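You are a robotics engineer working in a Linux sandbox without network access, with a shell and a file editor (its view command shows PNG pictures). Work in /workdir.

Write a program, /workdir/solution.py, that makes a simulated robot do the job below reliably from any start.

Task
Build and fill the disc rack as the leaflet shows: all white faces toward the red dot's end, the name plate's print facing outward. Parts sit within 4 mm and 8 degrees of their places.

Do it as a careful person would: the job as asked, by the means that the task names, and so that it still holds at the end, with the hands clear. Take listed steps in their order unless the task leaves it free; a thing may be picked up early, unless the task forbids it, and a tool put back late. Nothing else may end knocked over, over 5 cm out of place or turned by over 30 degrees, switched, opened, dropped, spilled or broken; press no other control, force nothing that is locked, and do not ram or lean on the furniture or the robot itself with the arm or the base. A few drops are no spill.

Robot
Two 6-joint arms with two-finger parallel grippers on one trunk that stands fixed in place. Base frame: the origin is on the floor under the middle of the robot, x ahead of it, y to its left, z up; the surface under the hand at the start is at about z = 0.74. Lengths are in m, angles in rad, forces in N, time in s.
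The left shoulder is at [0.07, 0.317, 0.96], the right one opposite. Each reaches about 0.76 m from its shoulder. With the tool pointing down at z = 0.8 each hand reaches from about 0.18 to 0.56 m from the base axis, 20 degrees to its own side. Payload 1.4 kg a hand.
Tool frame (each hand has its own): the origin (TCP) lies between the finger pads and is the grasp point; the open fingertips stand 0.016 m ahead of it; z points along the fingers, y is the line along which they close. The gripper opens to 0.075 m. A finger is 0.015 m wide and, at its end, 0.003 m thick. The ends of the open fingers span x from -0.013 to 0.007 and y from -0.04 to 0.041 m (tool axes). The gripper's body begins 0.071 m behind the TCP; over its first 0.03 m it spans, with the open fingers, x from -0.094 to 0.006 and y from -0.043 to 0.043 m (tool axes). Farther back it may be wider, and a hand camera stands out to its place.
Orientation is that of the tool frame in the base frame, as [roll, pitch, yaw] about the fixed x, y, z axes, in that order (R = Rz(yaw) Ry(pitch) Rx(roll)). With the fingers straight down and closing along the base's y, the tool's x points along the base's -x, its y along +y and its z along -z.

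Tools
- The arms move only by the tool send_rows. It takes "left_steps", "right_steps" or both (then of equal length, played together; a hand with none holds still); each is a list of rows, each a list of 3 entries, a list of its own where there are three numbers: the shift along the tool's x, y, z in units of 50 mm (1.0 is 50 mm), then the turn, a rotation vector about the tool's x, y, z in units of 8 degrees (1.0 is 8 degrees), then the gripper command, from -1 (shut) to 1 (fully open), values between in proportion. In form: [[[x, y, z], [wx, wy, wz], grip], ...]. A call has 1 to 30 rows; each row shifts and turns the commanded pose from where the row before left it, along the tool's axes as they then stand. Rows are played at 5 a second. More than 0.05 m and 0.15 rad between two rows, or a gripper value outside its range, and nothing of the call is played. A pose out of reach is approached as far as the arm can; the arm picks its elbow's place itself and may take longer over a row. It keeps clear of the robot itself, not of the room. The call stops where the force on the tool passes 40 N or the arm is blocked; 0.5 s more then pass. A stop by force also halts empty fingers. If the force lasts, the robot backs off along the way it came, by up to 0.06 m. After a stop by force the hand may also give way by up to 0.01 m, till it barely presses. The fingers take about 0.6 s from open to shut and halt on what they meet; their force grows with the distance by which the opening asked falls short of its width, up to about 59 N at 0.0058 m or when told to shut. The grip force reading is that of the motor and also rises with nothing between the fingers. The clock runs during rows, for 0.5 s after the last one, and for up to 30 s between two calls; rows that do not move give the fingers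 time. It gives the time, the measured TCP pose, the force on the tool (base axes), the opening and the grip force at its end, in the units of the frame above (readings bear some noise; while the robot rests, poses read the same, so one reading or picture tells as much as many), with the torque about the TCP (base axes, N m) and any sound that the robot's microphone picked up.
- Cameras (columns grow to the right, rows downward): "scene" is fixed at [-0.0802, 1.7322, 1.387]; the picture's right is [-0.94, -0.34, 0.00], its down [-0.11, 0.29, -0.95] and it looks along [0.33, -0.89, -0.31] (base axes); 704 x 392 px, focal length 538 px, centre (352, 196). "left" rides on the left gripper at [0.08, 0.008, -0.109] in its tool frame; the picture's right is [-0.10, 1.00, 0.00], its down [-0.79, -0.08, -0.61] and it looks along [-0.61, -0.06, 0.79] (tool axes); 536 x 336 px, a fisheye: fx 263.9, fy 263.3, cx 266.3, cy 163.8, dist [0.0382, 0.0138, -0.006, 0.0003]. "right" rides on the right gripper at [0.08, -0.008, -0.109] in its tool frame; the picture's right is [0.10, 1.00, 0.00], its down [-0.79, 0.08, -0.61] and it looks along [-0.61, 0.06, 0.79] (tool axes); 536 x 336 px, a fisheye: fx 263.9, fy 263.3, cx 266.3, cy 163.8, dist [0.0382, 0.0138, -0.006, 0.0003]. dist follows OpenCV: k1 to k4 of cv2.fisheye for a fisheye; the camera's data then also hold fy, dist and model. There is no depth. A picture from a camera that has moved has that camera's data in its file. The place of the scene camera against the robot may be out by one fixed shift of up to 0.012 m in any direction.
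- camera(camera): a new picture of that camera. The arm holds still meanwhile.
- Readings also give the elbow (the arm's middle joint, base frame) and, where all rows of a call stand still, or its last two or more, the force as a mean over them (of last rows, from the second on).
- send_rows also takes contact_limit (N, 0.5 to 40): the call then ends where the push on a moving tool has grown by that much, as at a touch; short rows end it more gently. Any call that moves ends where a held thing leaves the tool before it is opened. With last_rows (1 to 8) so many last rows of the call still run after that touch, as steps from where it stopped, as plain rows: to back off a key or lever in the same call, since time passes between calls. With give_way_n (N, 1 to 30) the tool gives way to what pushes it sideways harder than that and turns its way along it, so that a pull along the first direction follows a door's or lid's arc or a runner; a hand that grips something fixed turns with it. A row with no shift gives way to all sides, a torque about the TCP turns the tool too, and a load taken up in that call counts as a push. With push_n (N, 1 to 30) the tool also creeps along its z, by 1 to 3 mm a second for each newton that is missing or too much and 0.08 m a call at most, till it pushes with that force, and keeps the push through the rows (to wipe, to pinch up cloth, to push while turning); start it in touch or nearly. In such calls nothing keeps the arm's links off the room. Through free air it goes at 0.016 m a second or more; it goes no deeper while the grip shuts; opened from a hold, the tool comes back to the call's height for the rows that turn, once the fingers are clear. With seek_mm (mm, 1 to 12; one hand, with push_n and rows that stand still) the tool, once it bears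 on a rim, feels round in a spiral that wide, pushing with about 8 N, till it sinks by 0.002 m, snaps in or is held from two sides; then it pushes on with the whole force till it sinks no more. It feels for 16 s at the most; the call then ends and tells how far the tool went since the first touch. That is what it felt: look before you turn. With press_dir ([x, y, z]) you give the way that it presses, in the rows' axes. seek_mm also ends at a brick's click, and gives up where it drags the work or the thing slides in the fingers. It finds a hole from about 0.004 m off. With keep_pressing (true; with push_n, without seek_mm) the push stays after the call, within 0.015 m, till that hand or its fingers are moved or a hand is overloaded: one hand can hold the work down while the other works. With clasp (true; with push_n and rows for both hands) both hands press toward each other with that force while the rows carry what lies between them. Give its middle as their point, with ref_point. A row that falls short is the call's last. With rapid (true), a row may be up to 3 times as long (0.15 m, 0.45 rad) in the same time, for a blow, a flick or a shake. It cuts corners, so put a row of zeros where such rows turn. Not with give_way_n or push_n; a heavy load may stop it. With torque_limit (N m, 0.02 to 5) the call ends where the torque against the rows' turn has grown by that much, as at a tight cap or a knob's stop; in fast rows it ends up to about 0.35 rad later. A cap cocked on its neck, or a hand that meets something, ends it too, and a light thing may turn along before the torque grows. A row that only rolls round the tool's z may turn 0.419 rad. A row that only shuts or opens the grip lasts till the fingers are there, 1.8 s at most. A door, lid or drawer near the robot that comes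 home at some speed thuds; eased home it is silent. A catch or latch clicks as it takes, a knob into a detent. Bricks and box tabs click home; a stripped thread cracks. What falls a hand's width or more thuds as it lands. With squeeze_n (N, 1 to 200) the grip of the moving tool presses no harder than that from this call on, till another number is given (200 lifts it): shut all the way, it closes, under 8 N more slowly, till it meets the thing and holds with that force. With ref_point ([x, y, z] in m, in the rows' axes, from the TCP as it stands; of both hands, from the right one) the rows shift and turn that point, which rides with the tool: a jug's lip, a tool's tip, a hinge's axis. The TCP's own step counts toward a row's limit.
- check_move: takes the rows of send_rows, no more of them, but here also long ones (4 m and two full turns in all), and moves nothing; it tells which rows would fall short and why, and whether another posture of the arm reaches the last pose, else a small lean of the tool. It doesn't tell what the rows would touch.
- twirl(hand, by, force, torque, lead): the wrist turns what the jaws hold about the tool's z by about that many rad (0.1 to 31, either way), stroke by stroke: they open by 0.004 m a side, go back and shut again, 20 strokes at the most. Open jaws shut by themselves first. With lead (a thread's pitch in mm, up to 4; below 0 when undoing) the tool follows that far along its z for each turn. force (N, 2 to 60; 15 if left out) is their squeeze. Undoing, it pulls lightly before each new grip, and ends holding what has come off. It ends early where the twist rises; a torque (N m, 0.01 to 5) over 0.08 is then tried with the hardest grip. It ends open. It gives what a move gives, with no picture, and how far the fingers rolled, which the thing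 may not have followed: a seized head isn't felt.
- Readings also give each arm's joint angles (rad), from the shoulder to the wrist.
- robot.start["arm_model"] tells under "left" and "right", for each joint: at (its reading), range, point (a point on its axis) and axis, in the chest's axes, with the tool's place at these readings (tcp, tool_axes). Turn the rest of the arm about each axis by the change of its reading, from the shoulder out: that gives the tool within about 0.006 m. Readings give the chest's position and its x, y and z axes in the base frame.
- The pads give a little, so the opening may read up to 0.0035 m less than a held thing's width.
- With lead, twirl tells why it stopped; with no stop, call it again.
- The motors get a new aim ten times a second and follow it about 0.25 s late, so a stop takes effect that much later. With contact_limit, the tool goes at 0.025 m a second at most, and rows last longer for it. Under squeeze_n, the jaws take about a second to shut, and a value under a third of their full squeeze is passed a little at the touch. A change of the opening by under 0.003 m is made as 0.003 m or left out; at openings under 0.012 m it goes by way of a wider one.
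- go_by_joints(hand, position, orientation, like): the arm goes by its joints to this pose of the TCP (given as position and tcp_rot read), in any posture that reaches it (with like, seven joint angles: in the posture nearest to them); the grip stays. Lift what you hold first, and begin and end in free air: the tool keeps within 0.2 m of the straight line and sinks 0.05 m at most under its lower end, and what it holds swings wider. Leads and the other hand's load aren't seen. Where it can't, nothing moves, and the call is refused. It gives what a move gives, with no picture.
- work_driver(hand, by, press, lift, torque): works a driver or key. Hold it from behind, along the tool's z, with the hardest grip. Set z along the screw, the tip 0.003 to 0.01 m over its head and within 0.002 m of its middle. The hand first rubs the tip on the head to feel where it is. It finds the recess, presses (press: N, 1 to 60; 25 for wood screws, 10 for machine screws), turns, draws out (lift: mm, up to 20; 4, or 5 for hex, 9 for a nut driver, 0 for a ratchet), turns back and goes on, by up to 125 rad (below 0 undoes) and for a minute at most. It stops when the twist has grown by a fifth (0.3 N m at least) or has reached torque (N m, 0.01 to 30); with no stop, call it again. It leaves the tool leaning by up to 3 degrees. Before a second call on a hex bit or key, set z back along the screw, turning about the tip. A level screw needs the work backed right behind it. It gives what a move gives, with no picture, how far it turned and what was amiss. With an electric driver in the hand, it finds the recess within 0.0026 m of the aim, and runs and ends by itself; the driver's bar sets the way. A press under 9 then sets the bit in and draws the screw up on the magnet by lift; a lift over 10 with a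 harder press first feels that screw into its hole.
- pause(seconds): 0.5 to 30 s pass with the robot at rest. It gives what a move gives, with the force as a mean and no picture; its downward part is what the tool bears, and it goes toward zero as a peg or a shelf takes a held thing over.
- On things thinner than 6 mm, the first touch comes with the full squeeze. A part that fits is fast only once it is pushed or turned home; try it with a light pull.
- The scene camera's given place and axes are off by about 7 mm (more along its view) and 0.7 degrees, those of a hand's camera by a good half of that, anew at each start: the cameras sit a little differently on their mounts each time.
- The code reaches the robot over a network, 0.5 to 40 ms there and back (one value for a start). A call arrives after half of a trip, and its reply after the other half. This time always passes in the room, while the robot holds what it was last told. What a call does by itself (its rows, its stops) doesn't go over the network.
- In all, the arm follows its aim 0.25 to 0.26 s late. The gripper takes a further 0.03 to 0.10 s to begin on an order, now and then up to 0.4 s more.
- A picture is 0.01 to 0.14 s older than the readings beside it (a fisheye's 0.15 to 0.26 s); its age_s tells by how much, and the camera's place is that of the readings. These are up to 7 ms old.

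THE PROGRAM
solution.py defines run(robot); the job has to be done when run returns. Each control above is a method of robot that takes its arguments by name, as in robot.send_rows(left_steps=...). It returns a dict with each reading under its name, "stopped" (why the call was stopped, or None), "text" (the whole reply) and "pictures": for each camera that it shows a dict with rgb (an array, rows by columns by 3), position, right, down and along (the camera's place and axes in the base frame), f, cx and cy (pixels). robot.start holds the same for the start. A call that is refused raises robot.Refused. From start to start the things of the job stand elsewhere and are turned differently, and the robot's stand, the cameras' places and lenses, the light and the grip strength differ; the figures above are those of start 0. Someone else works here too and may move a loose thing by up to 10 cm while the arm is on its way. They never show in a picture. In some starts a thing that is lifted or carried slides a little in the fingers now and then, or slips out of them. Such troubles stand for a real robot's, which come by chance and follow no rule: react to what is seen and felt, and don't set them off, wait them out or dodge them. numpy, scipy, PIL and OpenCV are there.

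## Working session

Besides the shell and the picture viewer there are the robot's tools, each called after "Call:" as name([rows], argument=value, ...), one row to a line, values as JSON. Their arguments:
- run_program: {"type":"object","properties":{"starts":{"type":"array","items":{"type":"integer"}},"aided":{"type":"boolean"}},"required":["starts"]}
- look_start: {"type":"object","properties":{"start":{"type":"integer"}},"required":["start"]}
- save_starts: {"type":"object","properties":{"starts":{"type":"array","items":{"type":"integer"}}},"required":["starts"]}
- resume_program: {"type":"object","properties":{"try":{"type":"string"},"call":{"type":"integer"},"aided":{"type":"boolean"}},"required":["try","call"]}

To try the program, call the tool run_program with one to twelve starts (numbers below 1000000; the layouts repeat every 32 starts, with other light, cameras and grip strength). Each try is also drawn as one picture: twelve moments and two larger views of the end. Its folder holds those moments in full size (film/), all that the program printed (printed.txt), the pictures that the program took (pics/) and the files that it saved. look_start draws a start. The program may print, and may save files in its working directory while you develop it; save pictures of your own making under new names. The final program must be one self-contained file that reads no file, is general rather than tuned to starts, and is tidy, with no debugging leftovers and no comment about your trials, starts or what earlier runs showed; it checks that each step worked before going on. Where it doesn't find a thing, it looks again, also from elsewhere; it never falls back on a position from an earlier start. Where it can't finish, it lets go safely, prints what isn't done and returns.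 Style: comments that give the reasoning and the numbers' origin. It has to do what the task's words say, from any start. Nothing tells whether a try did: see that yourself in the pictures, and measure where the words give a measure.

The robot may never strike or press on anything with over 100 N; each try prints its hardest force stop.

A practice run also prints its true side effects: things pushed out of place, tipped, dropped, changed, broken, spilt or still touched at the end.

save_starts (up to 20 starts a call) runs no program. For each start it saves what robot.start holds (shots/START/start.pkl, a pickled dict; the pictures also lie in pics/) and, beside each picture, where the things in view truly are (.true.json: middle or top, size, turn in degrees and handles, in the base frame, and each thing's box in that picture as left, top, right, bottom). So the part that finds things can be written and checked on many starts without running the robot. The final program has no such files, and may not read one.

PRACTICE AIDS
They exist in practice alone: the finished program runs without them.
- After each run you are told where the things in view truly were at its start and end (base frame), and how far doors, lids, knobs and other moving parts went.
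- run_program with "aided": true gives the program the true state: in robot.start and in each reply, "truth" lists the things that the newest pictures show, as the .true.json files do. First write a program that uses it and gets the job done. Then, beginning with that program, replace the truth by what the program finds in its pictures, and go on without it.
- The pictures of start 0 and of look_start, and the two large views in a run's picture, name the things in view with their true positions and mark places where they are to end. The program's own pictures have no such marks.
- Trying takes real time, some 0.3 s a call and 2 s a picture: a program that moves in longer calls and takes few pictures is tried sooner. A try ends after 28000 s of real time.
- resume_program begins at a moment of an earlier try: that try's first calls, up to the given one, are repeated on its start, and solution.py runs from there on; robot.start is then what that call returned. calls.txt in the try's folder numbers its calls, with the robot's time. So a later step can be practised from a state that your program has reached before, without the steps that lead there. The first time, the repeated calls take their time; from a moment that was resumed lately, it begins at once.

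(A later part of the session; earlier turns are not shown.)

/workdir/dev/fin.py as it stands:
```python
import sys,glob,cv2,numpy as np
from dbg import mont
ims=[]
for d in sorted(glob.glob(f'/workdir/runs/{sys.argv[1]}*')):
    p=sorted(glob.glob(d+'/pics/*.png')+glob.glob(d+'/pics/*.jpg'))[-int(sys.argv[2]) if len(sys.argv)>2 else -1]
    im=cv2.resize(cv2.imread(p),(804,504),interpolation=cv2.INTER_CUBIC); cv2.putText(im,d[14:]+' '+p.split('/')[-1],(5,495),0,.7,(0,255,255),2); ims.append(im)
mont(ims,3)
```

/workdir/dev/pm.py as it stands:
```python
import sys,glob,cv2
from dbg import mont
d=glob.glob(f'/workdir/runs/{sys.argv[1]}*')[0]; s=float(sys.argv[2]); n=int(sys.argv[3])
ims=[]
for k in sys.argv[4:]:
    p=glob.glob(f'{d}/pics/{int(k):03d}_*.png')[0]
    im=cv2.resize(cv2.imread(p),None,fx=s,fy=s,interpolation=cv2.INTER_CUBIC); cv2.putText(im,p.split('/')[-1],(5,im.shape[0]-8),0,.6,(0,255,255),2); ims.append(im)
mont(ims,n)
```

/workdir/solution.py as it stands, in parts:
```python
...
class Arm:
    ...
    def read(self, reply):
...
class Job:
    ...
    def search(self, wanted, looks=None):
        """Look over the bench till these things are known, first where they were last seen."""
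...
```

View /workdir/v/m.png

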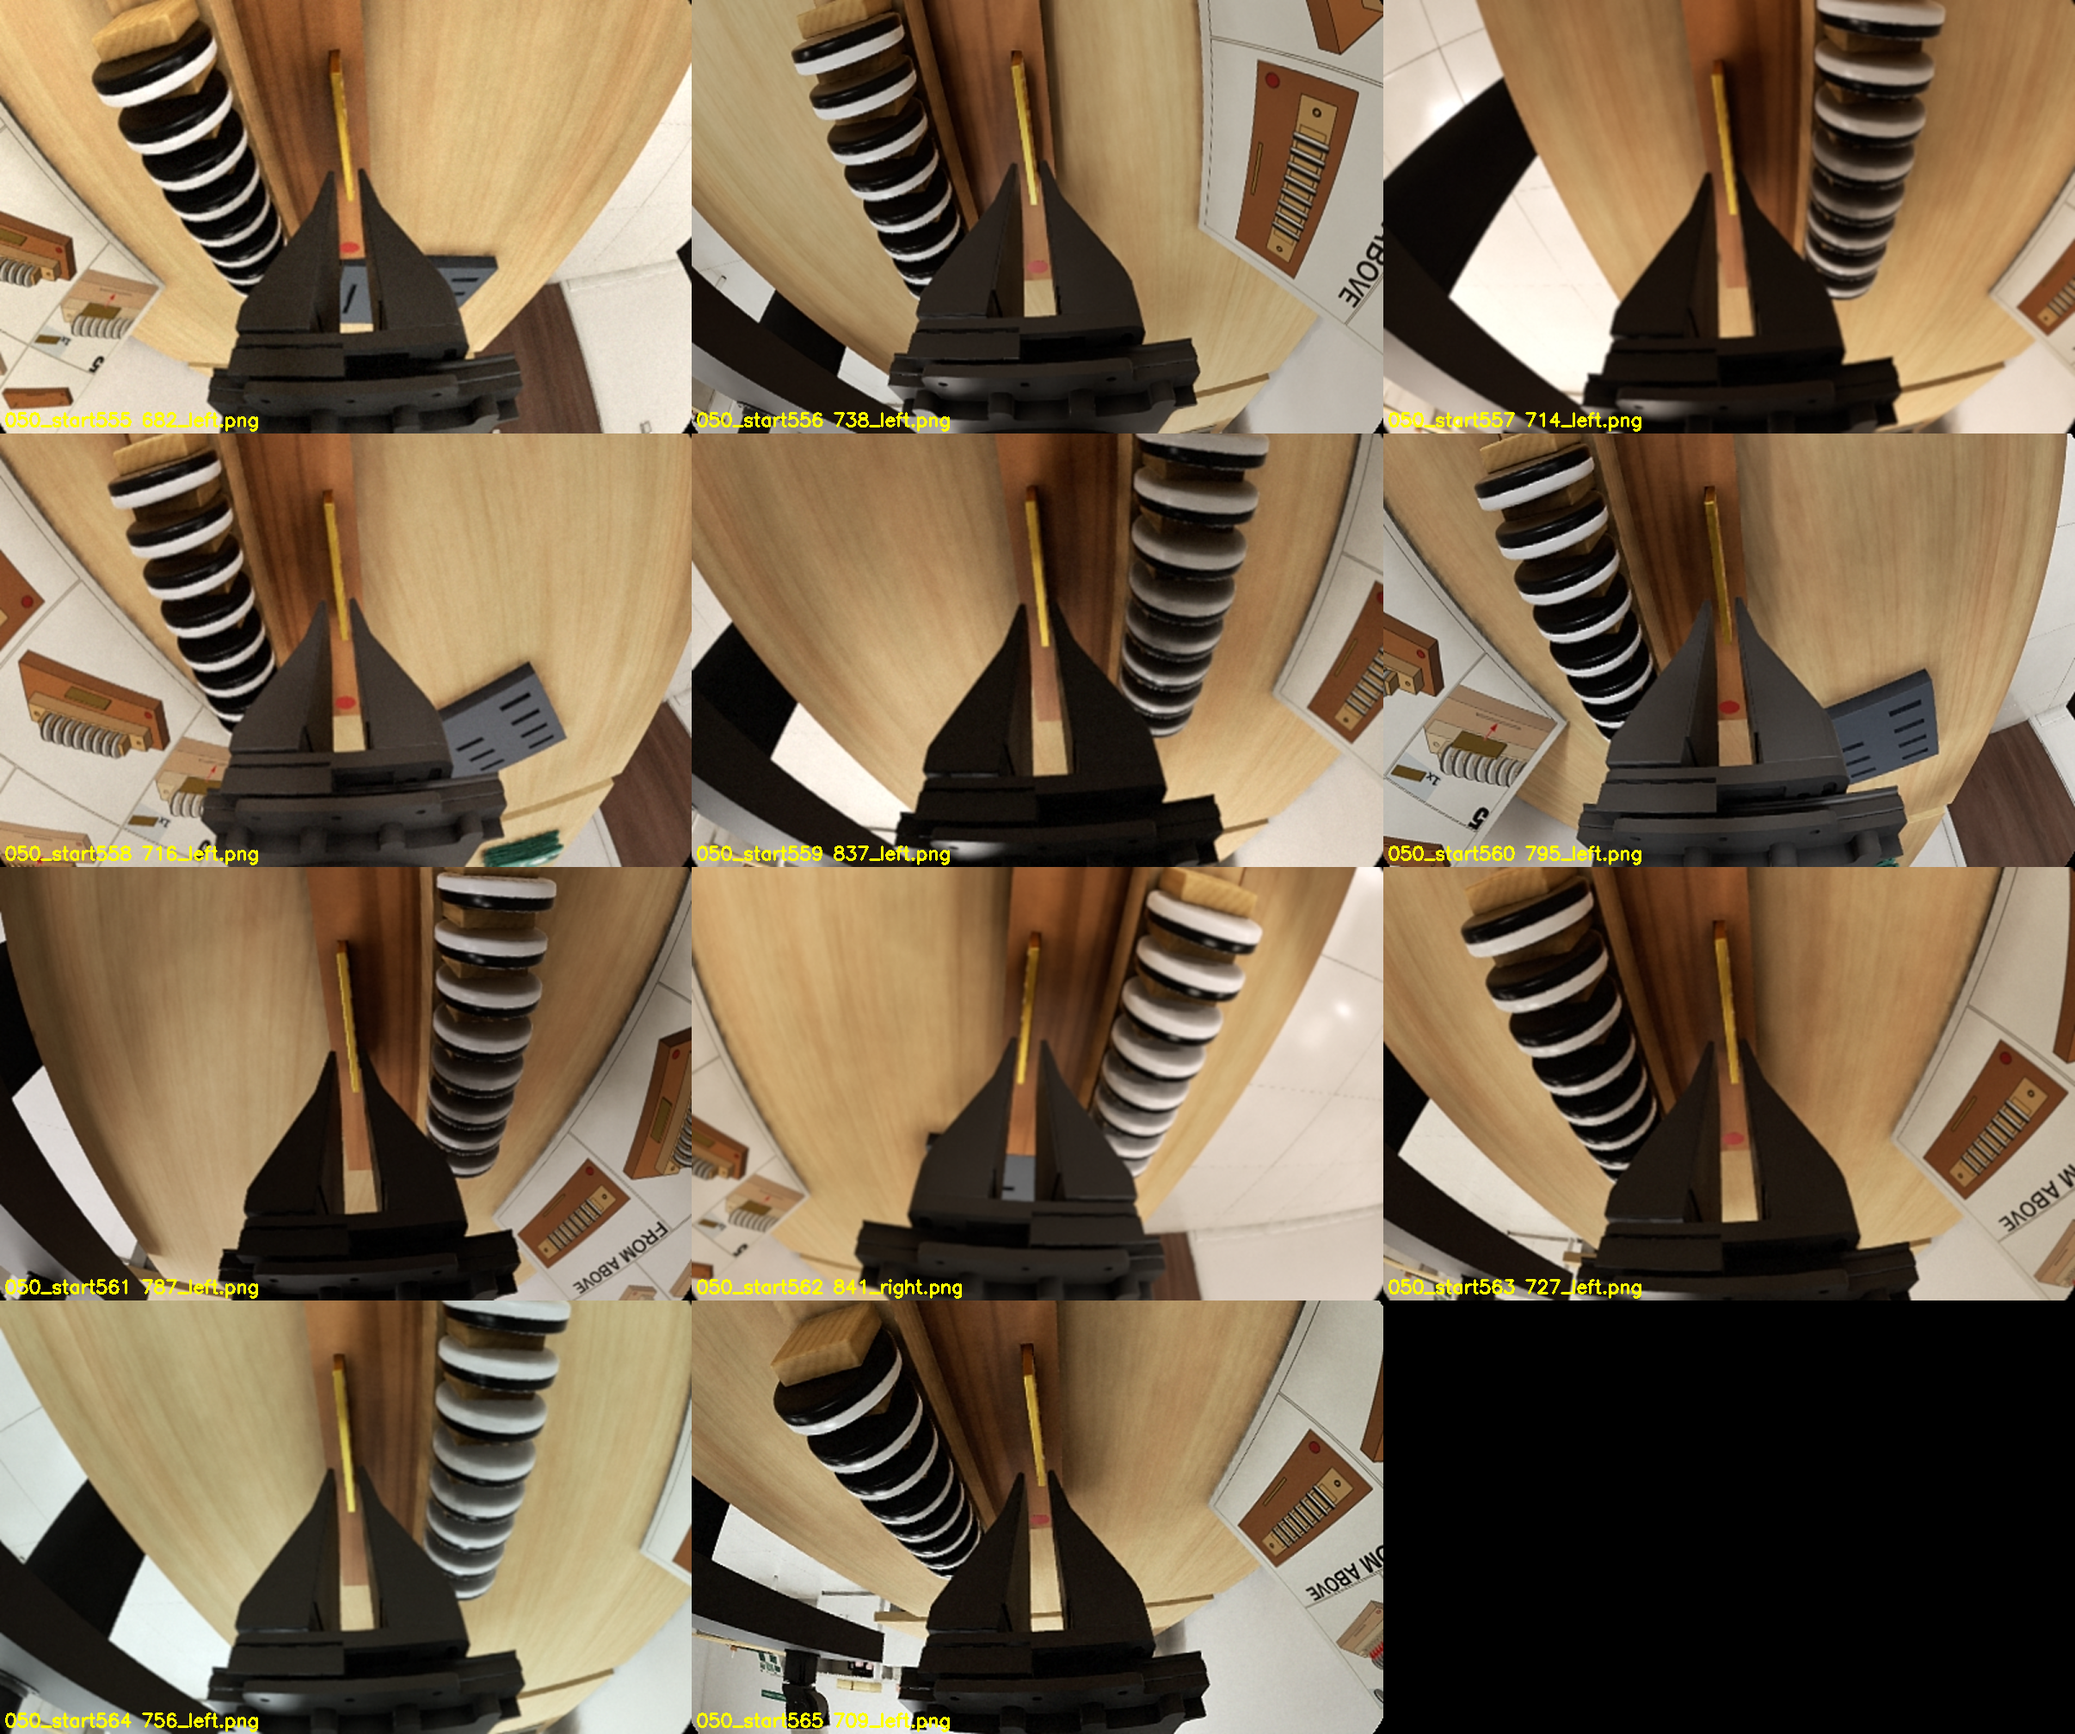

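Call:
run_program(starts=[566,567,568,569,570,571,572,573,574,575])

```text
start 566: the program ran to its end; ended at 809 s after 675 calls; force stops 0; side effects: none; picture: runs/051_start566/film.png
truly, at the start (base frame, m): rack plinth middle [0.429, 0.255, 0.761], turned -95.0 degrees; rack rail middle [0.254, 0.38, 0.764], turned -119.0 degrees; divider middle [0.399, 0.584, 0.767], turned -92.0 degrees; divider middle [0.398, 0.548, 0.767], turned -92.0 degrees; divider middle [0.396, 0.512, 0.767], turned -92.0 degrees; divider middle [0.395, 0.476, 0.767], turned -92.0 degrees; divider middle [0.465, 0.582, 0.767], turned -92.0 degrees; divider middle [0.464, 0.546, 0.767], turned -92.0 degrees; divider middle [0.462, 0.51, 0.767], turned -92.0 degrees; name plate middle [0.517, 0.525, 0.761], turned -92.0 degrees; show disc middle [0.309, 0.111, 0.745], turned 73.0 degrees; show disc middle [0.196, 0.014, 0.745], turned -112.0 degrees; show disc middle [0.487, -0.092, 0.745], turned -3.0 degrees; show disc middle [0.389, 0.072, 0.745], turned -86.0 degrees; show disc middle [0.296, -0.007, 0.745], turned -58.0 degrees; show disc middle [0.317, 0.213, 0.745], turned -158.0 degrees
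truly, at the end (base frame, m): rack plinth middle [0.429, 0.255, 0.761], turned -95.0 degrees; rack rail middle [0.446, 0.254, 0.792], turned -95.0 degrees; divider middle [0.444, 0.235, 0.795], turned -95.0 degrees; divider middle [0.442, 0.216, 0.795], turned -95.0 degrees; divider middle [0.441, 0.196, 0.795], turned -96.0 degrees; name plate middle [0.387, 0.259, 0.774], turned -95.0 degrees; show disc middle [0.448, 0.283, 0.809], turned 175.0 degrees; show disc middle [0.452, 0.323, 0.809], turned -5.0 degrees; show disc middle [0.442, 0.206, 0.809], turned -5.0 degrees; show disc middle [0.445, 0.245, 0.809], turned 175.0 degrees; show disc middle [0.45, 0.302, 0.809], turned 175.0 degrees; show disc middle [0.446, 0.265, 0.809], turned 175.0 degrees; show disc middle [0.444, 0.226, 0.809], turned 175.0 degrees; show disc middle [0.44, 0.187, 0.809], turned -5.0 degrees; slotted block middle [0.45, 0.528, 0.748], turned -92.0 degrees; leaflet middle [0.691, 0.236, 0.873], turned -90.0 degrees

start 567: the program ran to its end; ended at 796 s after 666 calls; force stops 0; side effects: none; picture: runs/051_start567/film.png
truly, at the start (base frame, m): rack plinth middle [0.506, 0.253, 0.761], turned -89.0 degrees; rack rail middle [0.354, 0.303, 0.764], turned 102.0 degrees; divider middle [0.474, 0.629, 0.767], turned -118.0 degrees; divider middle [0.457, 0.598, 0.767], turned -118.0 degrees; divider middle [0.44, 0.566, 0.767], turned -118.0 degrees; divider middle [0.423, 0.534, 0.767], turned -118.0 degrees; divider middle [0.532, 0.598, 0.767], turned -118.0 degrees; divider middle [0.515, 0.566, 0.767], turned -118.0 degrees; divider middle [0.498, 0.535, 0.767], turned -118.0 degrees; name plate middle [0.554, 0.525, 0.761], turned -118.0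 degrees; show disc middle [0.256, 0.203, 0.745], turned -55.0 degrees; show disc middle [0.278, 0.017, 0.745], turned -116.0 degrees; show disc middle [0.359, -0.12, 0.745], turned 97.0 degrees; show disc middle [0.39, 0.126, 0.745], turned -85.0 degrees; show disc middle [0.454, -0.021, 0.745], turned -92.0 degrees; show disc middle [0.558, -0.009, 0.745], turned 22.0 degrees
truly, at the end (base frame, m): rack plinth middle [0.506, 0.253, 0.761], turned -89.0 degrees; rack rail middle [0.524, 0.253, 0.792], turned 91.0 degrees; divider middle [0.524, 0.214, 0.795], turned -89.0 degrees; divider middle [0.524, 0.194, 0.795], turned -89.0 degrees; name plate middle [0.464, 0.253, 0.774], turned -90.0 degrees; show disc middle [0.524, 0.282, 0.809], turned 1.0 degrees; show disc middle [0.524, 0.322, 0.809], turned 0.0 degrees; show disc middle [0.523, 0.263, 0.809], turned -180.0 degrees; show disc middle [0.524, 0.243, 0.809], turned -179.0 degrees; show disc middle [0.524, 0.223, 0.809], turned -179.0 degrees; show disc middle [0.524, 0.185, 0.809], turned -179.0 degrees; show disc middle [0.524, 0.204, 0.809], turned 180.0 degrees; show disc middle [0.524, 0.301, 0.809], turned -179.0 degrees; slotted block middle [0.495, 0.557, 0.748], turned -118.0 degrees

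start 568: the program ran to its end; ended at 821 s after 695 calls; force stops 0; side effects: none; picture: runs/051_start568/film.png
truly, at the start (base frame, m): rack plinth middle [0.469, 0.174, 0.761], turned 85.0 degrees; rack rail middle [0.319, 0.182, 0.764], turned 75.0 degrees; divider middle [0.391, 0.485, 0.767], turned -92.0 degrees; divider middle [0.39, 0.449, 0.767], turned -92.0 degrees; divider middle [0.389, 0.413, 0.767], turned -92.0 degrees; divider middle [0.387, 0.377, 0.767], turned -92.0 degrees; divider middle [0.457, 0.483, 0.767], turned -92.0 degrees; divider middle [0.456, 0.447, 0.767], turned -92.0 degrees; divider middle [0.455, 0.411, 0.767], turned -92.0 degrees; name plate middle [0.509, 0.427, 0.761], turned -92.0 degrees; show disc middle [0.274, -0.057, 0.745], turned -132.0 degrees; show disc middle [0.328, -0.165, 0.745], turned -60.0 degrees; show disc middle [0.621, -0.272, 0.745], turned -174.0 degrees; show disc middle [0.427, -0.057, 0.745], turned -76.0 degrees; show disc middle [0.462, -0.191, 0.745], turned -90.0 degrees; show disc middle [0.604, -0.196, 0.745], turned 91.0 degrees
truly, at the end (base frame, m): rack plinth middle [0.469, 0.174, 0.761], turned 85.0 degrees; rack rail middle [0.45, 0.176, 0.792], turned 85.0 degrees; divider middle [0.45, 0.176, 0.795], turned -94.0 degrees; divider middle [0.452, 0.196, 0.795], turned -95.0 degrees; divider middle [0.454, 0.215, 0.795], turned -95.0 degrees; divider middle [0.455, 0.234, 0.795], turned -95.0 degrees; name plate middle [0.511, 0.171, 0.774], turned 86.0 degrees; show disc middle [0.445, 0.108, 0.809], turned -5.0 degrees; show disc middle [0.446, 0.128, 0.809], turned -5.0 degrees; show disc middle [0.456, 0.244, 0.809], turned 175.0 degrees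; show disc middle [0.45, 0.167, 0.809], turned -5.0 degrees; show disc middle [0.452, 0.185, 0.809], turned -4.0 degrees; show disc middle [0.454, 0.225, 0.809], turned -5.0 degrees; show disc middle [0.453, 0.206, 0.809], turned -5.0 degrees; show disc middle [0.448, 0.148, 0.809], turned -5.0 degrees; slotted block middle [0.442, 0.429, 0.748], turned -92.0 degrees

start 569: the program ran to its end; ended at 904 s after 742 calls; force stops 0; side effects: none; picture: runs/051_start569/film.png
truly, at the start (base frame, m): rack plinth middle [0.385, 0.206, 0.761], turned -90.0 degrees; rack rail middle [0.241, 0.262, 0.764], turned 70.0 degrees; divider middle [0.35, 0.604, 0.767], turned -111.0 degrees; divider middle [0.337, 0.571, 0.767], turned -111.0 degrees; divider middle [0.325, 0.537, 0.767], turned -111.0 degrees; divider middle [0.312, 0.503, 0.767], turned -111.0 degrees; divider middle [0.412, 0.581, 0.767], turned -111.0 degrees; divider middle [0.399, 0.547, 0.767], turned -111.0 degrees; divider middle [0.386, 0.514, 0.767], turned -111.0 degrees; name plate middle [0.443, 0.511, 0.761], turned -111.0 degrees; show disc middle [0.204, -0.136, 0.745], turned 173.0 degrees; show disc middle [0.302, -0.102, 0.745], turned -89.0 degrees; show disc middle [0.242, 0.098, 0.745], turned 111.0 degrees; show disc middle [0.366, 0.011, 0.745], turned -86.0 degrees; show disc middle [0.295, 0.019, 0.745], turned -95.0 degrees; show disc middle [0.396, -0.106, 0.745], turned -116.0 degrees
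truly, at the end (base frame, m): rack plinth middle [0.432, 0.206, 0.761], turned -90.0 degrees; rack rail middle [0.449, 0.207, 0.792], turned 90.0 degrees; divider middle [0.45, 0.207, 0.795], turned -90.0 degrees; divider middle [0.449, 0.187, 0.795], turned -90.0 degrees; divider middle [0.449, 0.168, 0.795], turned -90.0 degrees; divider middle [0.449, 0.148, 0.795], turned -90.0 degrees; name plate middle [0.39, 0.206, 0.774], turned -90.0 degrees; show disc middle [0.449, 0.275, 0.809], turned 180.0 degrees; show disc middle [0.449, 0.217, 0.809], turned 180.0 degrees; show disc middle [0.449, 0.256, 0.809], turned -180.0 degrees; show disc middle [0.449, 0.177, 0.809], turned -180.0 degrees; show disc middle [0.449, 0.237, 0.809], turned -180.0 degrees; show disc middle [0.449, 0.158, 0.809], turned 0.0 degrees; show disc middle [0.45, 0.197, 0.809], turned 180.0 degrees; show disc middle [0.449, 0.139, 0.809], turned 180.0 degrees; slotted block middle [0.38, 0.535, 0.748], turned -111.0 degrees
Trying again, as no free place is known for the rail.

start 570: the program ran to its end; ended at 825 s after 660 calls; force stops 0; side effects: none; picture: runs/051_start570/film.png
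truly, at the start (base frame, m): rack plinth middle [0.451, 0.318, 0.761], turned -99.0 degrees; rack rail middle [0.268, 0.249, 0.764], turned -80.0 degrees; divider middle [0.426, 0.686, 0.767], turned -125.0 degrees; divider middle [0.406, 0.657, 0.767], turned -125.0 degrees; divider middle [0.385, 0.627, 0.767], turned -125.0 degrees; divider middle [0.365, 0.597, 0.767], turned -125.0 degrees; divider middle [0.48, 0.648, 0.767], turned -125.0 degrees; divider middle [0.46, 0.619, 0.767], turned -125.0 degrees; divider middle [0.439, 0.589, 0.767], turned -125.0 degrees; name plate middle [0.494, 0.573, 0.761], turned -125.0 degrees; show disc middle [0.338, -0.055, 0.745], turned 174.0 degrees; show disc middle [0.254, 0.057, 0.745], turned -92.0 degrees; show disc middle [0.534, -0.002, 0.745], turned -12.0 degrees; show disc middle [0.407, 0.126, 0.745], turned -82.0 degrees; show disc middle [0.423, 0.038, 0.745], turned -103.0 degrees; show disc middle [0.424, -0.061, 0.745], turned -151.0 degrees
truly, at the end (base frame, m): rack plinth middle [0.451, 0.318, 0.761], turned -99.0 degrees; rack rail middle [0.468, 0.314, 0.792], turned -99.0 degrees; divider middle [0.465, 0.295, 0.795], turned 81.0 degrees; divider middle [0.462, 0.276, 0.795], turned 81.0 degrees; divider middle [0.459, 0.257, 0.795], turned -99.0 degrees; name plate middle [0.409, 0.324, 0.774], turned -99.0 degrees; show disc middle [0.476, 0.362, 0.809], turned 171.0 degrees; show disc middle [0.478, 0.382, 0.809], turned -9.0 degrees; show disc middle [0.461, 0.266, 0.809], turned -9.0 degrees; show disc middle [0.47, 0.324, 0.809], turned 171.0 degrees; show disc middle [0.472, 0.343, 0.809], turned 171.0 degrees; show disc middle [0.466, 0.305, 0.809], turned -9.0 degrees; show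 disc middle [0.463, 0.286, 0.809], turned 171.0 degrees; show disc middle [0.457, 0.247, 0.809], turned 171.0 degrees; slotted block middle [0.439, 0.612, 0.748], turned -125.0 degrees
Trying again, as no free place is known for the rail.

start 571: the program ran to its end; ended at 781 s after 663 calls; force stops 0; side effects: none; picture: runs/051_start571/film.png
truly, at the start (base frame, m): rack plinth middle [0.553, 0.226, 0.761], turned -106.0 degrees; rack rail middle [0.41, 0.193, 0.764], turned -84.0 degrees; divider middle [0.418, 0.621, 0.767], turned -127.0 degrees; divider middle [0.397, 0.593, 0.767], turned -127.0 degrees; divider middle [0.375, 0.564, 0.767], turned -127.0 degrees; divider middle [0.353, 0.535, 0.767], turned -127.0 degrees; divider middle [0.471, 0.582, 0.767], turned -127.0 degrees; divider middle [0.449, 0.553, 0.767], turned -127.0 degrees; divider middle [0.428, 0.524, 0.767], turned -127.0 degrees; name plate middle [0.482, 0.506, 0.761], turned -127.0 degrees; show disc middle [0.486, -0.155, 0.745], turned 69.0 degrees; show disc middle [0.374, -0.091, 0.745], turned -71.0 degrees; show disc middle [0.298, 0.191, 0.745], turned 22.0 degrees; show disc middle [0.469, 0.009, 0.745], turned -99.0 degrees; show disc middle [0.452, -0.084, 0.745], turned -90.0 degrees; show disc middle [0.566, -0.19, 0.745], turned -152.0 degrees
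truly, at the end (base frame, m): rack plinth middle [0.523, 0.233, 0.761], turned -106.0 degrees; rack rail middle [0.54, 0.228, 0.792], turned -106.0 degrees; divider middle [0.54, 0.228, 0.795], turned -106.0 degrees; divider middle [0.534, 0.21, 0.795], turned -106.0 degrees; divider middle [0.529, 0.191, 0.795], turned -106.0 degrees; divider middle [0.524, 0.172, 0.795], turned -106.0 degrees; name plate middle [0.483, 0.244, 0.774], turned -106.0 degrees; show disc middle [0.532, 0.2, 0.809], turned 164.0 degrees; show disc middle [0.548, 0.257, 0.809], turned 164.0 degrees; show disc middle [0.553, 0.275, 0.809], turned -16.0 degrees; show disc middle [0.537, 0.219, 0.809], turned 164.0 degrees; show disc middle [0.542, 0.238, 0.809], turned 164.0 degrees; show disc middle [0.525, 0.181, 0.809], turned -17.0 degrees; show disc middle [0.521, 0.163, 0.809], turned 164.0 degrees; show disc middle [0.558, 0.295, 0.809], turned -16.0 degrees; slotted block middle [0.428, 0.547, 0.748], turned -127.0 degrees
Trying again, as the rail is not where it was.

start 572: the program ran to its end; ended at 1353 s after 1115 calls; force stops 0; side effects: none; picture: runs/051_start572/film.png
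truly, at the start (base frame, m): rack plinth middle [0.494, -0.138, 0.761], turned -87.0 degrees; rack rail middle [0.288, -0.332, 0.764], turned 146.0 degrees; divider middle [0.427, 0.203, 0.767], turned -102.0 degrees; divider middle [0.419, 0.168, 0.767], turned -102.0 degrees; divider middle [0.412, 0.133, 0.767], turned -102.0 degrees; divider middle [0.404, 0.098, 0.767], turned -102.0 degrees; divider middle [0.491, 0.19, 0.767], turned -102.0 degrees; divider middle [0.484, 0.154, 0.767], turned -102.0 degrees; divider middle [0.476, 0.119, 0.767], turned -102.0 degrees; name plate middle [0.533, 0.126, 0.761], turned -102.0 degrees; show disc middle [0.263, -0.082, 0.745], turned 85.0 degrees; show disc middle [0.336, -0.457, 0.745], turned -80.0 degrees; show disc middle [0.287, -0.536, 0.745], turned 11.0 degrees; show disc middle [0.44, -0.358, 0.745], turned -94.0 degrees; show disc middle [0.438, -0.459, 0.745], turned -95.0 degrees; show disc middle [0.553, -0.504, 0.745], turned -3.0 degrees
truly, at the end (base frame, m): rack plinth middle [0.494, -0.138, 0.761], turned -87.0 degrees; rack rail middle [0.512, -0.137, 0.792], turned 93.0 degrees; divider middle [0.51, -0.098, 0.795], turned -87.0 degrees; divider middle [0.511, -0.118, 0.795], turned -87.0 degrees; divider middle [0.512, -0.137, 0.795], turned -87.0 degrees; divider middle [0.513, -0.157, 0.795], turned -87.0 degrees; divider middle [0.514, -0.196, 0.795], turned 93.0 degrees; divider middle [0.514, -0.176, 0.795], turned -87.0 degrees; name plate middle [0.452, -0.14, 0.774], turned -87.0 degrees; show disc middle [0.509, -0.068, 0.809], turned -177.0 degrees; show disc middle [0.51, -0.108, 0.809], turned 3.0 degrees; show disc middle [0.512, -0.127, 0.809], turned -177.0 degrees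; show disc middle [0.509, -0.088, 0.809], turned -177.0 degrees; show disc middle [0.512, -0.147, 0.809], turned -177.0 degrees; show disc middle [0.515, -0.206, 0.809], turned -177.0 degrees; show disc middle [0.513, -0.167, 0.809], turned 3.0 degrees
Trying again, as the divider no. 6 does not go in.

start 573: the program ran to its end; ended at 869 s after 748 calls; force stops 0; side effects: none; picture: runs/051_start573/film.png
truly, at the start (base frame, m): rack plinth middle [0.604, 0.311, 0.761], turned -102.0 degrees; rack rail middle [0.398, 0.23, 0.764], turned -64.0 degrees; divider middle [0.397, 0.626, 0.767], turned -94.0 degrees; divider middle [0.395, 0.59, 0.767], turned -94.0 degrees; divider middle [0.393, 0.555, 0.767], turned -94.0 degrees; divider middle [0.39, 0.519, 0.767], turned -94.0 degrees; divider middle [0.463, 0.622, 0.767], turned -94.0 degrees; divider middle [0.461, 0.586, 0.767], turned -94.0 degrees; divider middle [0.459, 0.55, 0.767], turned -94.0 degrees; name plate middle [0.514, 0.565, 0.761], turned -94.0 degrees; show disc middle [0.477, 0.424, 0.745], turned -161.0 degrees; show disc middle [0.462, -0.023, 0.745], turned -80.0 degrees; show disc middle [0.421, 0.044, 0.745], turned -175.0 degrees; show disc middle [0.544, 0.082, 0.745], turned -100.0 degrees; show disc middle [0.562, 0.0, 0.745], turned -123.0 degrees; show disc middle [0.638, -0.095, 0.745], turned 45.0 degrees
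truly, at the end (base frame, m): rack plinth middle [0.523, 0.309, 0.761], turned -102.0 degrees; rack rail middle [0.54, 0.305, 0.792], turned -102.0 degrees; divider middle [0.553, 0.362, 0.795], turned -102.0 degrees; divider middle [0.548, 0.343, 0.795], turned -102.0 degrees; divider middle [0.545, 0.324, 0.795], turned -102.0 degrees; divider middle [0.54, 0.305, 0.795], turned -102.0 degrees; divider middle [0.536, 0.286, 0.795], turned -102.0 degrees; divider middle [0.532, 0.267, 0.795], turned -102.0 degrees; divider middle [0.528, 0.247, 0.795], turned -102.0 degrees; name plate middle [0.482, 0.318, 0.774], turned -102.0 degrees; show disc middle [0.555, 0.372, 0.809], turned 168.0 degrees; show disc middle [0.542, 0.315, 0.809], turned 168.0 degrees; show disc middle [0.551, 0.353, 0.809], turned 168.0 degrees; show disc middle [0.539, 0.295, 0.809], turned 168.0 degrees; show disc middle [0.534, 0.277, 0.809], turned 168.0 degrees; show disc middle [0.53, 0.257, 0.809], turned 168.0 degrees

start 574: the program ran to its end; ended at 776 s after 629 calls; force stops 0; side effects: none; picture: runs/051_start574/film.png
truly, at the start (base frame, m): rack plinth middle [0.563, 0.311, 0.761], turned -97.0 degrees; rack rail middle [0.448, 0.294, 0.764], turned -91.0 degrees; divider middle [0.385, 0.607, 0.767], turned -90.0 degrees; divider middle [0.385, 0.571, 0.767], turned -90.0 degrees; divider middle [0.385, 0.535, 0.767], turned -90.0 degrees; divider middle [0.385, 0.499, 0.767], turned -90.0 degrees; divider middle [0.451, 0.607, 0.767], turned -90.0 degrees; divider middle [0.451, 0.571, 0.767], turned -90.0 degrees; divider middle [0.451, 0.535, 0.767], turned -90.0 degrees; name plate middle [0.505, 0.553, 0.761], turned -90.0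 degrees; show disc middle [0.353, 0.221, 0.745], turned -78.0 degrees; show disc middle [0.4, 0.053, 0.745], turned -58.0 degrees; show disc middle [0.42, -0.149, 0.745], turned 62.0 degrees; show disc middle [0.525, 0.091, 0.745], turned -73.0 degrees; show disc middle [0.479, -0.015, 0.745], turned -77.0 degrees; show disc middle [0.573, -0.051, 0.745], turned 122.0 degrees
truly, at the end (base frame, m): rack plinth middle [0.534, 0.314, 0.761], turned -97.0 degrees; rack rail middle [0.552, 0.311, 0.792], turned -97.0 degrees; divider middle [0.559, 0.369, 0.795], turned -97.0 degrees; divider middle [0.549, 0.292, 0.795], turned -97.0 degrees; divider middle [0.547, 0.273, 0.795], turned -97.0 degrees; divider middle [0.545, 0.253, 0.795], turned -97.0 degrees; name plate middle [0.493, 0.32, 0.774], turned -97.0 degrees; show disc middle [0.555, 0.34, 0.809], turned -7.0 degrees; show disc middle [0.558, 0.36, 0.809], turned 173.0 degrees; show disc middle [0.553, 0.321, 0.809], turned 173.0 degrees; show disc middle [0.548, 0.283, 0.809], turned 173.0 degrees; show disc middle [0.55, 0.302, 0.809], turned 173.0 degrees; show disc middle [0.545, 0.263, 0.809], turned 173.0 degrees; show disc middle [0.544, 0.244, 0.809], turned 173.0 degrees; show disc middle [0.56, 0.38, 0.809], turned -7.0 degrees; slotted block middle [0.438, 0.553, 0.748], turned -90.0 degrees

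start 575: the program ran to its end; ended at 878 s after 811 calls; force stops 0; side effects: none; picture: runs/051_start575/film.png
truly, at the start (base frame, m): rack plinth middle [0.553, 0.172, 0.761], turned -83.0 degrees; rack rail middle [0.356, 0.26, 0.764], turned -71.0 degrees; divider middle [0.541, 0.521, 0.767], turned -112.0 degrees; divider middle [0.528, 0.488, 0.767], turned -112.0 degrees; divider middle [0.514, 0.454, 0.767], turned -112.0 degrees; divider middle [0.501, 0.421, 0.767], turned -112.0 degrees; divider middle [0.603, 0.496, 0.767], turned -112.0 degrees; divider middle [0.589, 0.463, 0.767], turned -112.0 degrees; divider middle [0.576, 0.43, 0.767], turned -112.0 degrees; name plate middle [0.633, 0.426, 0.761], turned -112.0 degrees; show disc middle [0.348, -0.171, 0.745], turned 154.0 degrees; show disc middle [0.447, -0.17, 0.745], turned -74.0 degrees; show disc middle [0.342, 0.045, 0.745], turned 171.0 degrees; show disc middle [0.504, -0.021, 0.745], turned -76.0 degrees; show disc middle [0.519, -0.2, 0.745], turned -118.0 degrees; show disc middle [0.431, -0.026, 0.745], turned -89.0 degrees
truly, at the end (base frame, m): rack plinth middle [0.495, 0.164, 0.761], turned -83.0 degrees; rack rail middle [0.512, 0.167, 0.792], turned -83.0 degrees; divider middle [0.505, 0.225, 0.795], turned -83.0 degrees; divider middle [0.507, 0.206, 0.795], turned -83.0 degrees; divider middle [0.51, 0.186, 0.795], turned -83.0 degrees; divider middle [0.512, 0.167, 0.795], turned -83.0 degrees; divider middle [0.514, 0.147, 0.795], turned -83.0 degrees; divider middle [0.517, 0.128, 0.795], turned -83.0 degrees; name plate middle [0.453, 0.16, 0.774], turned -83.0 degrees; show disc middle [0.507, 0.216, 0.809], turned -173.0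 degrees; show disc middle [0.51, 0.177, 0.809], turned -173.0 degrees; show disc middle [0.504, 0.235, 0.809], turned -173.0 degrees; show disc middle [0.513, 0.157, 0.809], turned -173.0 degrees; show disc middle [0.516, 0.138, 0.809], turned -173.0 degrees; show disc middle [0.509, 0.196, 0.809], turned 7.0 degrees; show disc middle [0.519, 0.119, 0.809], turned -173.0 degrees
```

```bash
cd /workdir/dev && python3 fin.py 051
```

```text
(no output)
```

View /workdir/v/m.png

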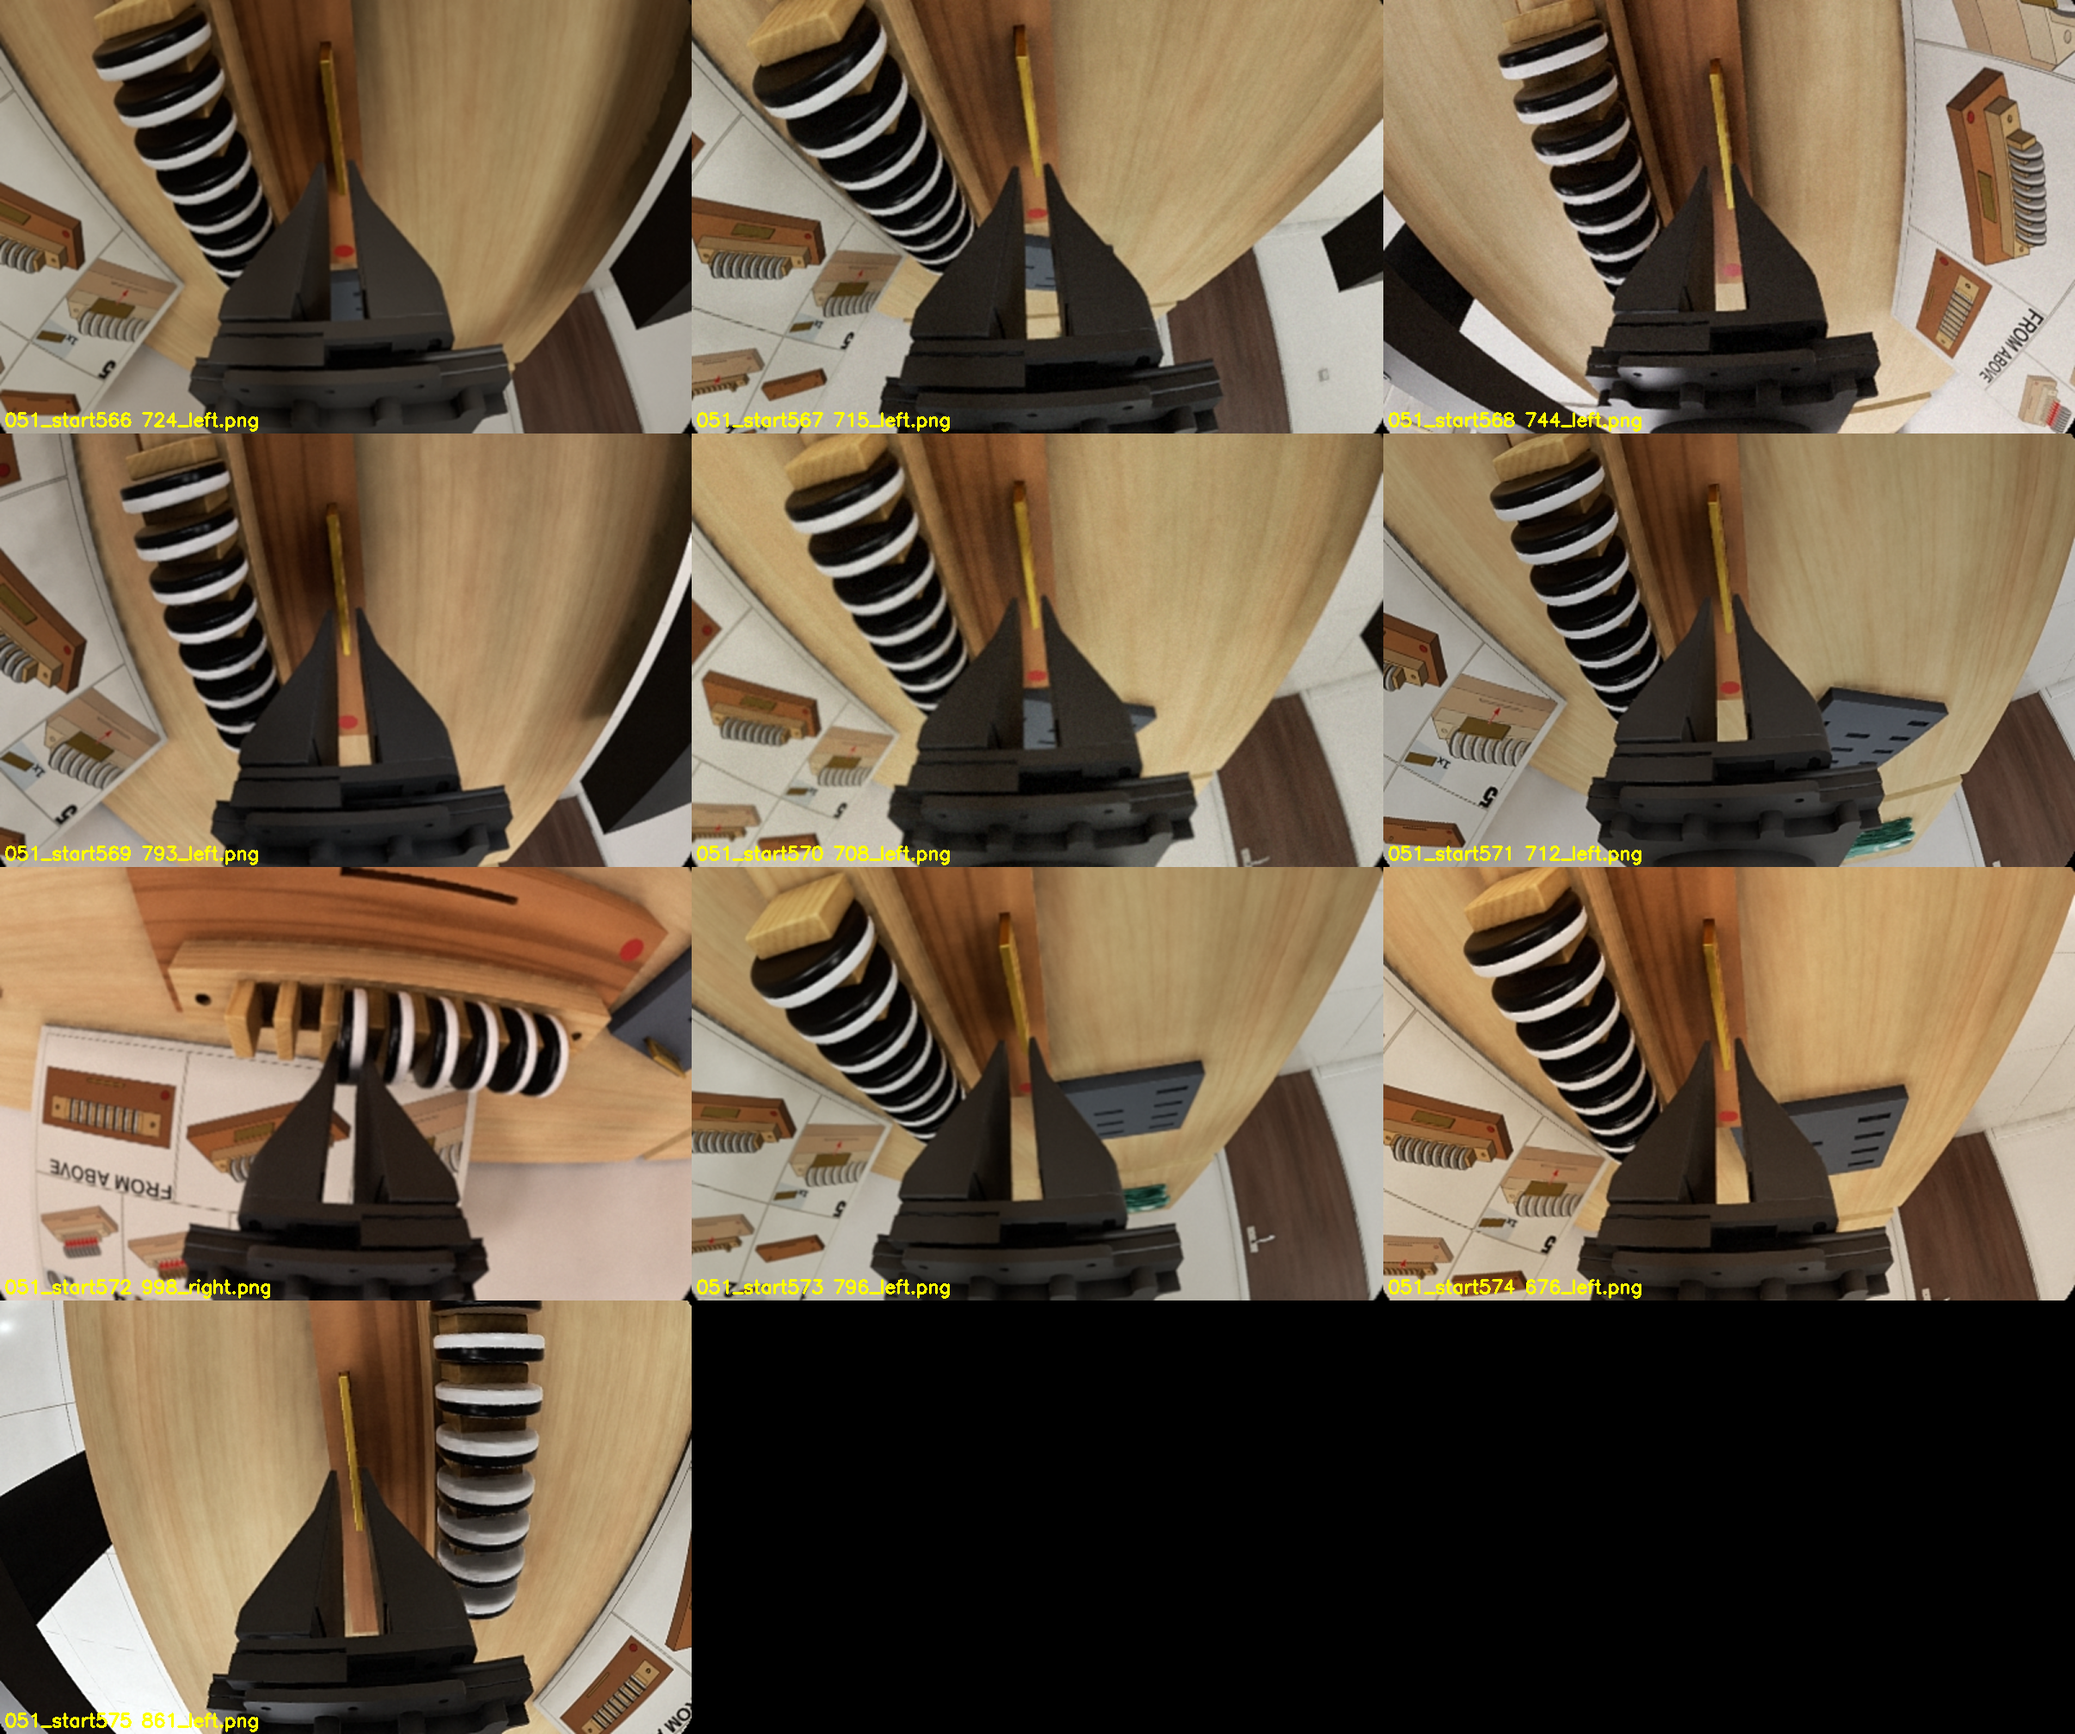

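```bash
cd /workdir/dev && n=$(ls ../runs/051_start572/pics/*.png | xargs -n1 basename | cut -d_ -f1 | sort -n | tail -14 | tr '\n' ' '); echo $n; set -- $n; python3 pm.py 051_start572 1.3 3 $1 $2 ${14}
```

```text
1136 1139 1141 1144 1147 1153 1156 1158 1161 1163 1165 1167 1169 1173
```

View /workdir/v/m.png

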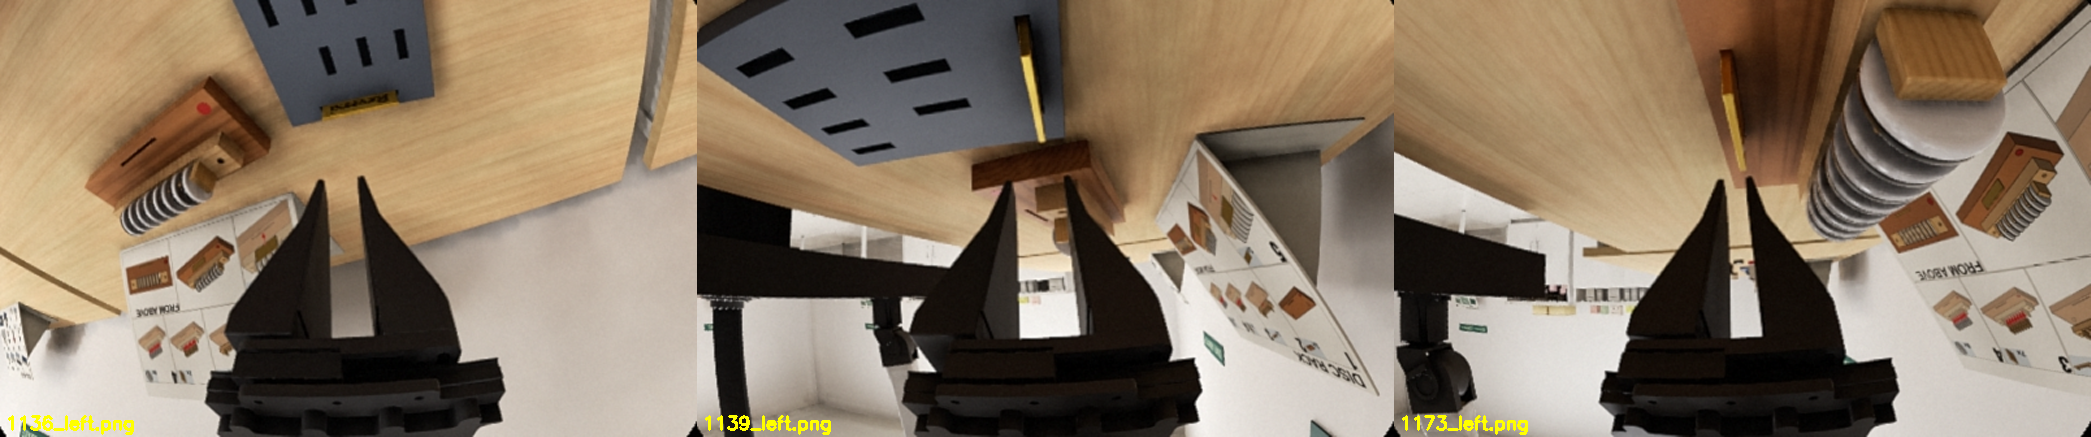

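```bash
cd /workdir && python3 - <<'E'
import tokenize,ast,re
src=open('solution.py').read()
pat=re.compile(r'\b(trial|tried|tries|start \d|starts|run \d|runs|earlier|layout|debug|todo|fixme|observed|tested|experiment|practice|truth|turned out|was found|measured)\b',re.I)
for t in tokenize.generate_tokens(open('solution.py').readline):
    if t.type in (tokenize.COMMENT,tokenize.STRING) and pat.search(t.string):
        print(t.start[0], pat.findall(t.string), t.string[:330].replace('\n',' '))
print('open/save:',re.findall(r'.*(?:open\(|imwrite|np\.load|np\.save|pickle|truth).*',src))
print([l for l in src.splitlines() if 'print(' in l])
tree=ast.parse(src)
defs=[n.name for n in ast.walk(tree) if isinstance(n,(ast.FunctionDef,ast.ClassDef))]
defs+=[t.id for n in tree.body if isinstance(n,ast.Assign) for t in ast.walk(n) if isinstance(t,ast.Name) and isinstance(t.ctx,ast.Store)]
defs+=[(a.asname or a.name).split('.')[0] for n in tree.body if isinstance(n,(ast.Import,ast.ImportFrom)) for a in n.names]
print('unused:',[d for d in set(defs) if len(re.findall(r'\b'+d+r'\b',src))<2])
# unused locals
for f in ast.walk(tree):
    if isinstance(f,ast.FunctionDef):
        st={n.id for n in ast.walk(f) if isinstance(n,ast.Name) and isinstance(n.ctx,ast.Store)}
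        ld={n.id for n in ast.walk(f) if isinstance(n,ast.Name) and isinstance(n.ctx,ast.Load)}
        ar={a.arg for a in f.args.args}-{'self'}
        u=(st|ar)-ld-{'_'}
        if u: print('unused local',f.name,u)
E
sed -n 1,45p solution.py
```

```text
1 ['measured'] """Build and fill the disc rack in the leaflet's order: rail, dividers, discs, name plate.  The parts fit with about a millimetre of play, while the arms' readings are out by several millimetres and degrees. So every grasp and every insertion is aimed through the hand camera: edge models of the parts are fitted to the picture, a
775 ['tries'] """Correct the belief so that the bodies' edges lie on those of the picture. Gives their         support; under need, nothing changes and it gives 0. A shadow's rim can outdo the true edge         beside it, so a match under two thirds may be followed by more tries."""
1610 ['was found'] """Check the known things against the picture, and look for the others, large ones first.         A false match would mislead about the arm. So the things are first fitted all together, and         the leaflet, whose print is full of straight edges, is left where it was found."""
open/save: []
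['                    print(f"Trying again, as {setback}.")', '            print(f"Going on, though {setback}.")  # each step looks again for what it needs', '            print(f"Giving up, as {setback}.")', '        print("Not put in: " + ", ".join(part.name for part in job.to_do) + ".")']
unused: []
unused local edges {'eye'}
unused local edges {'eye'}
"""Build and fill the disc rack in the leaflet's order: rail, dividers, discs, name plate.

The parts fit with about a millimetre of play, while the arms' readings are out by several
millimetres and degrees. So every grasp and every insertion is aimed through the hand camera:
edge models of the parts are fitted to the picture, and one Kalman filter turns these fits into
the places of the parts and the errors of the arms. The last millimetre is found by touch.

Poses are 4 x 4 matrices. Lengths are in metres and angles in radians, unless written with MM
or DEG. The parts' sizes were measured in hand camera pictures.
"""
from functools import cached_property
from itertools import compress, islice, product
from types import SimpleNamespace

import cv2
import numpy as np
from scipy.spatial import ConvexHull
from scipy.spatial.transform import Rotation

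MM = 1e-3
DEG = np.pi / 180
TABLE = 0.74  # height of the bench, from the robot's description
FOCUS = 264  # pixels a radian in the hand cameras, likewise
X, Y, Z = np.eye(3)


class Setback(Exception):
    """A step did not work out; the text says what was seen or felt."""


# ---------------------------------------------------------------------------------------------
# Poses
# ---------------------------------------------------------------------------------------------

def pose(rotation, place):
    matrix = np.eye(4)
    matrix[:3, :3], matrix[:3, 3] = rotation, place
    return matrix


def shift(x=0.0, y=0.0, z=0.0):
    return pose(np.eye(3), (x, y, z))


def turn(vector):
```

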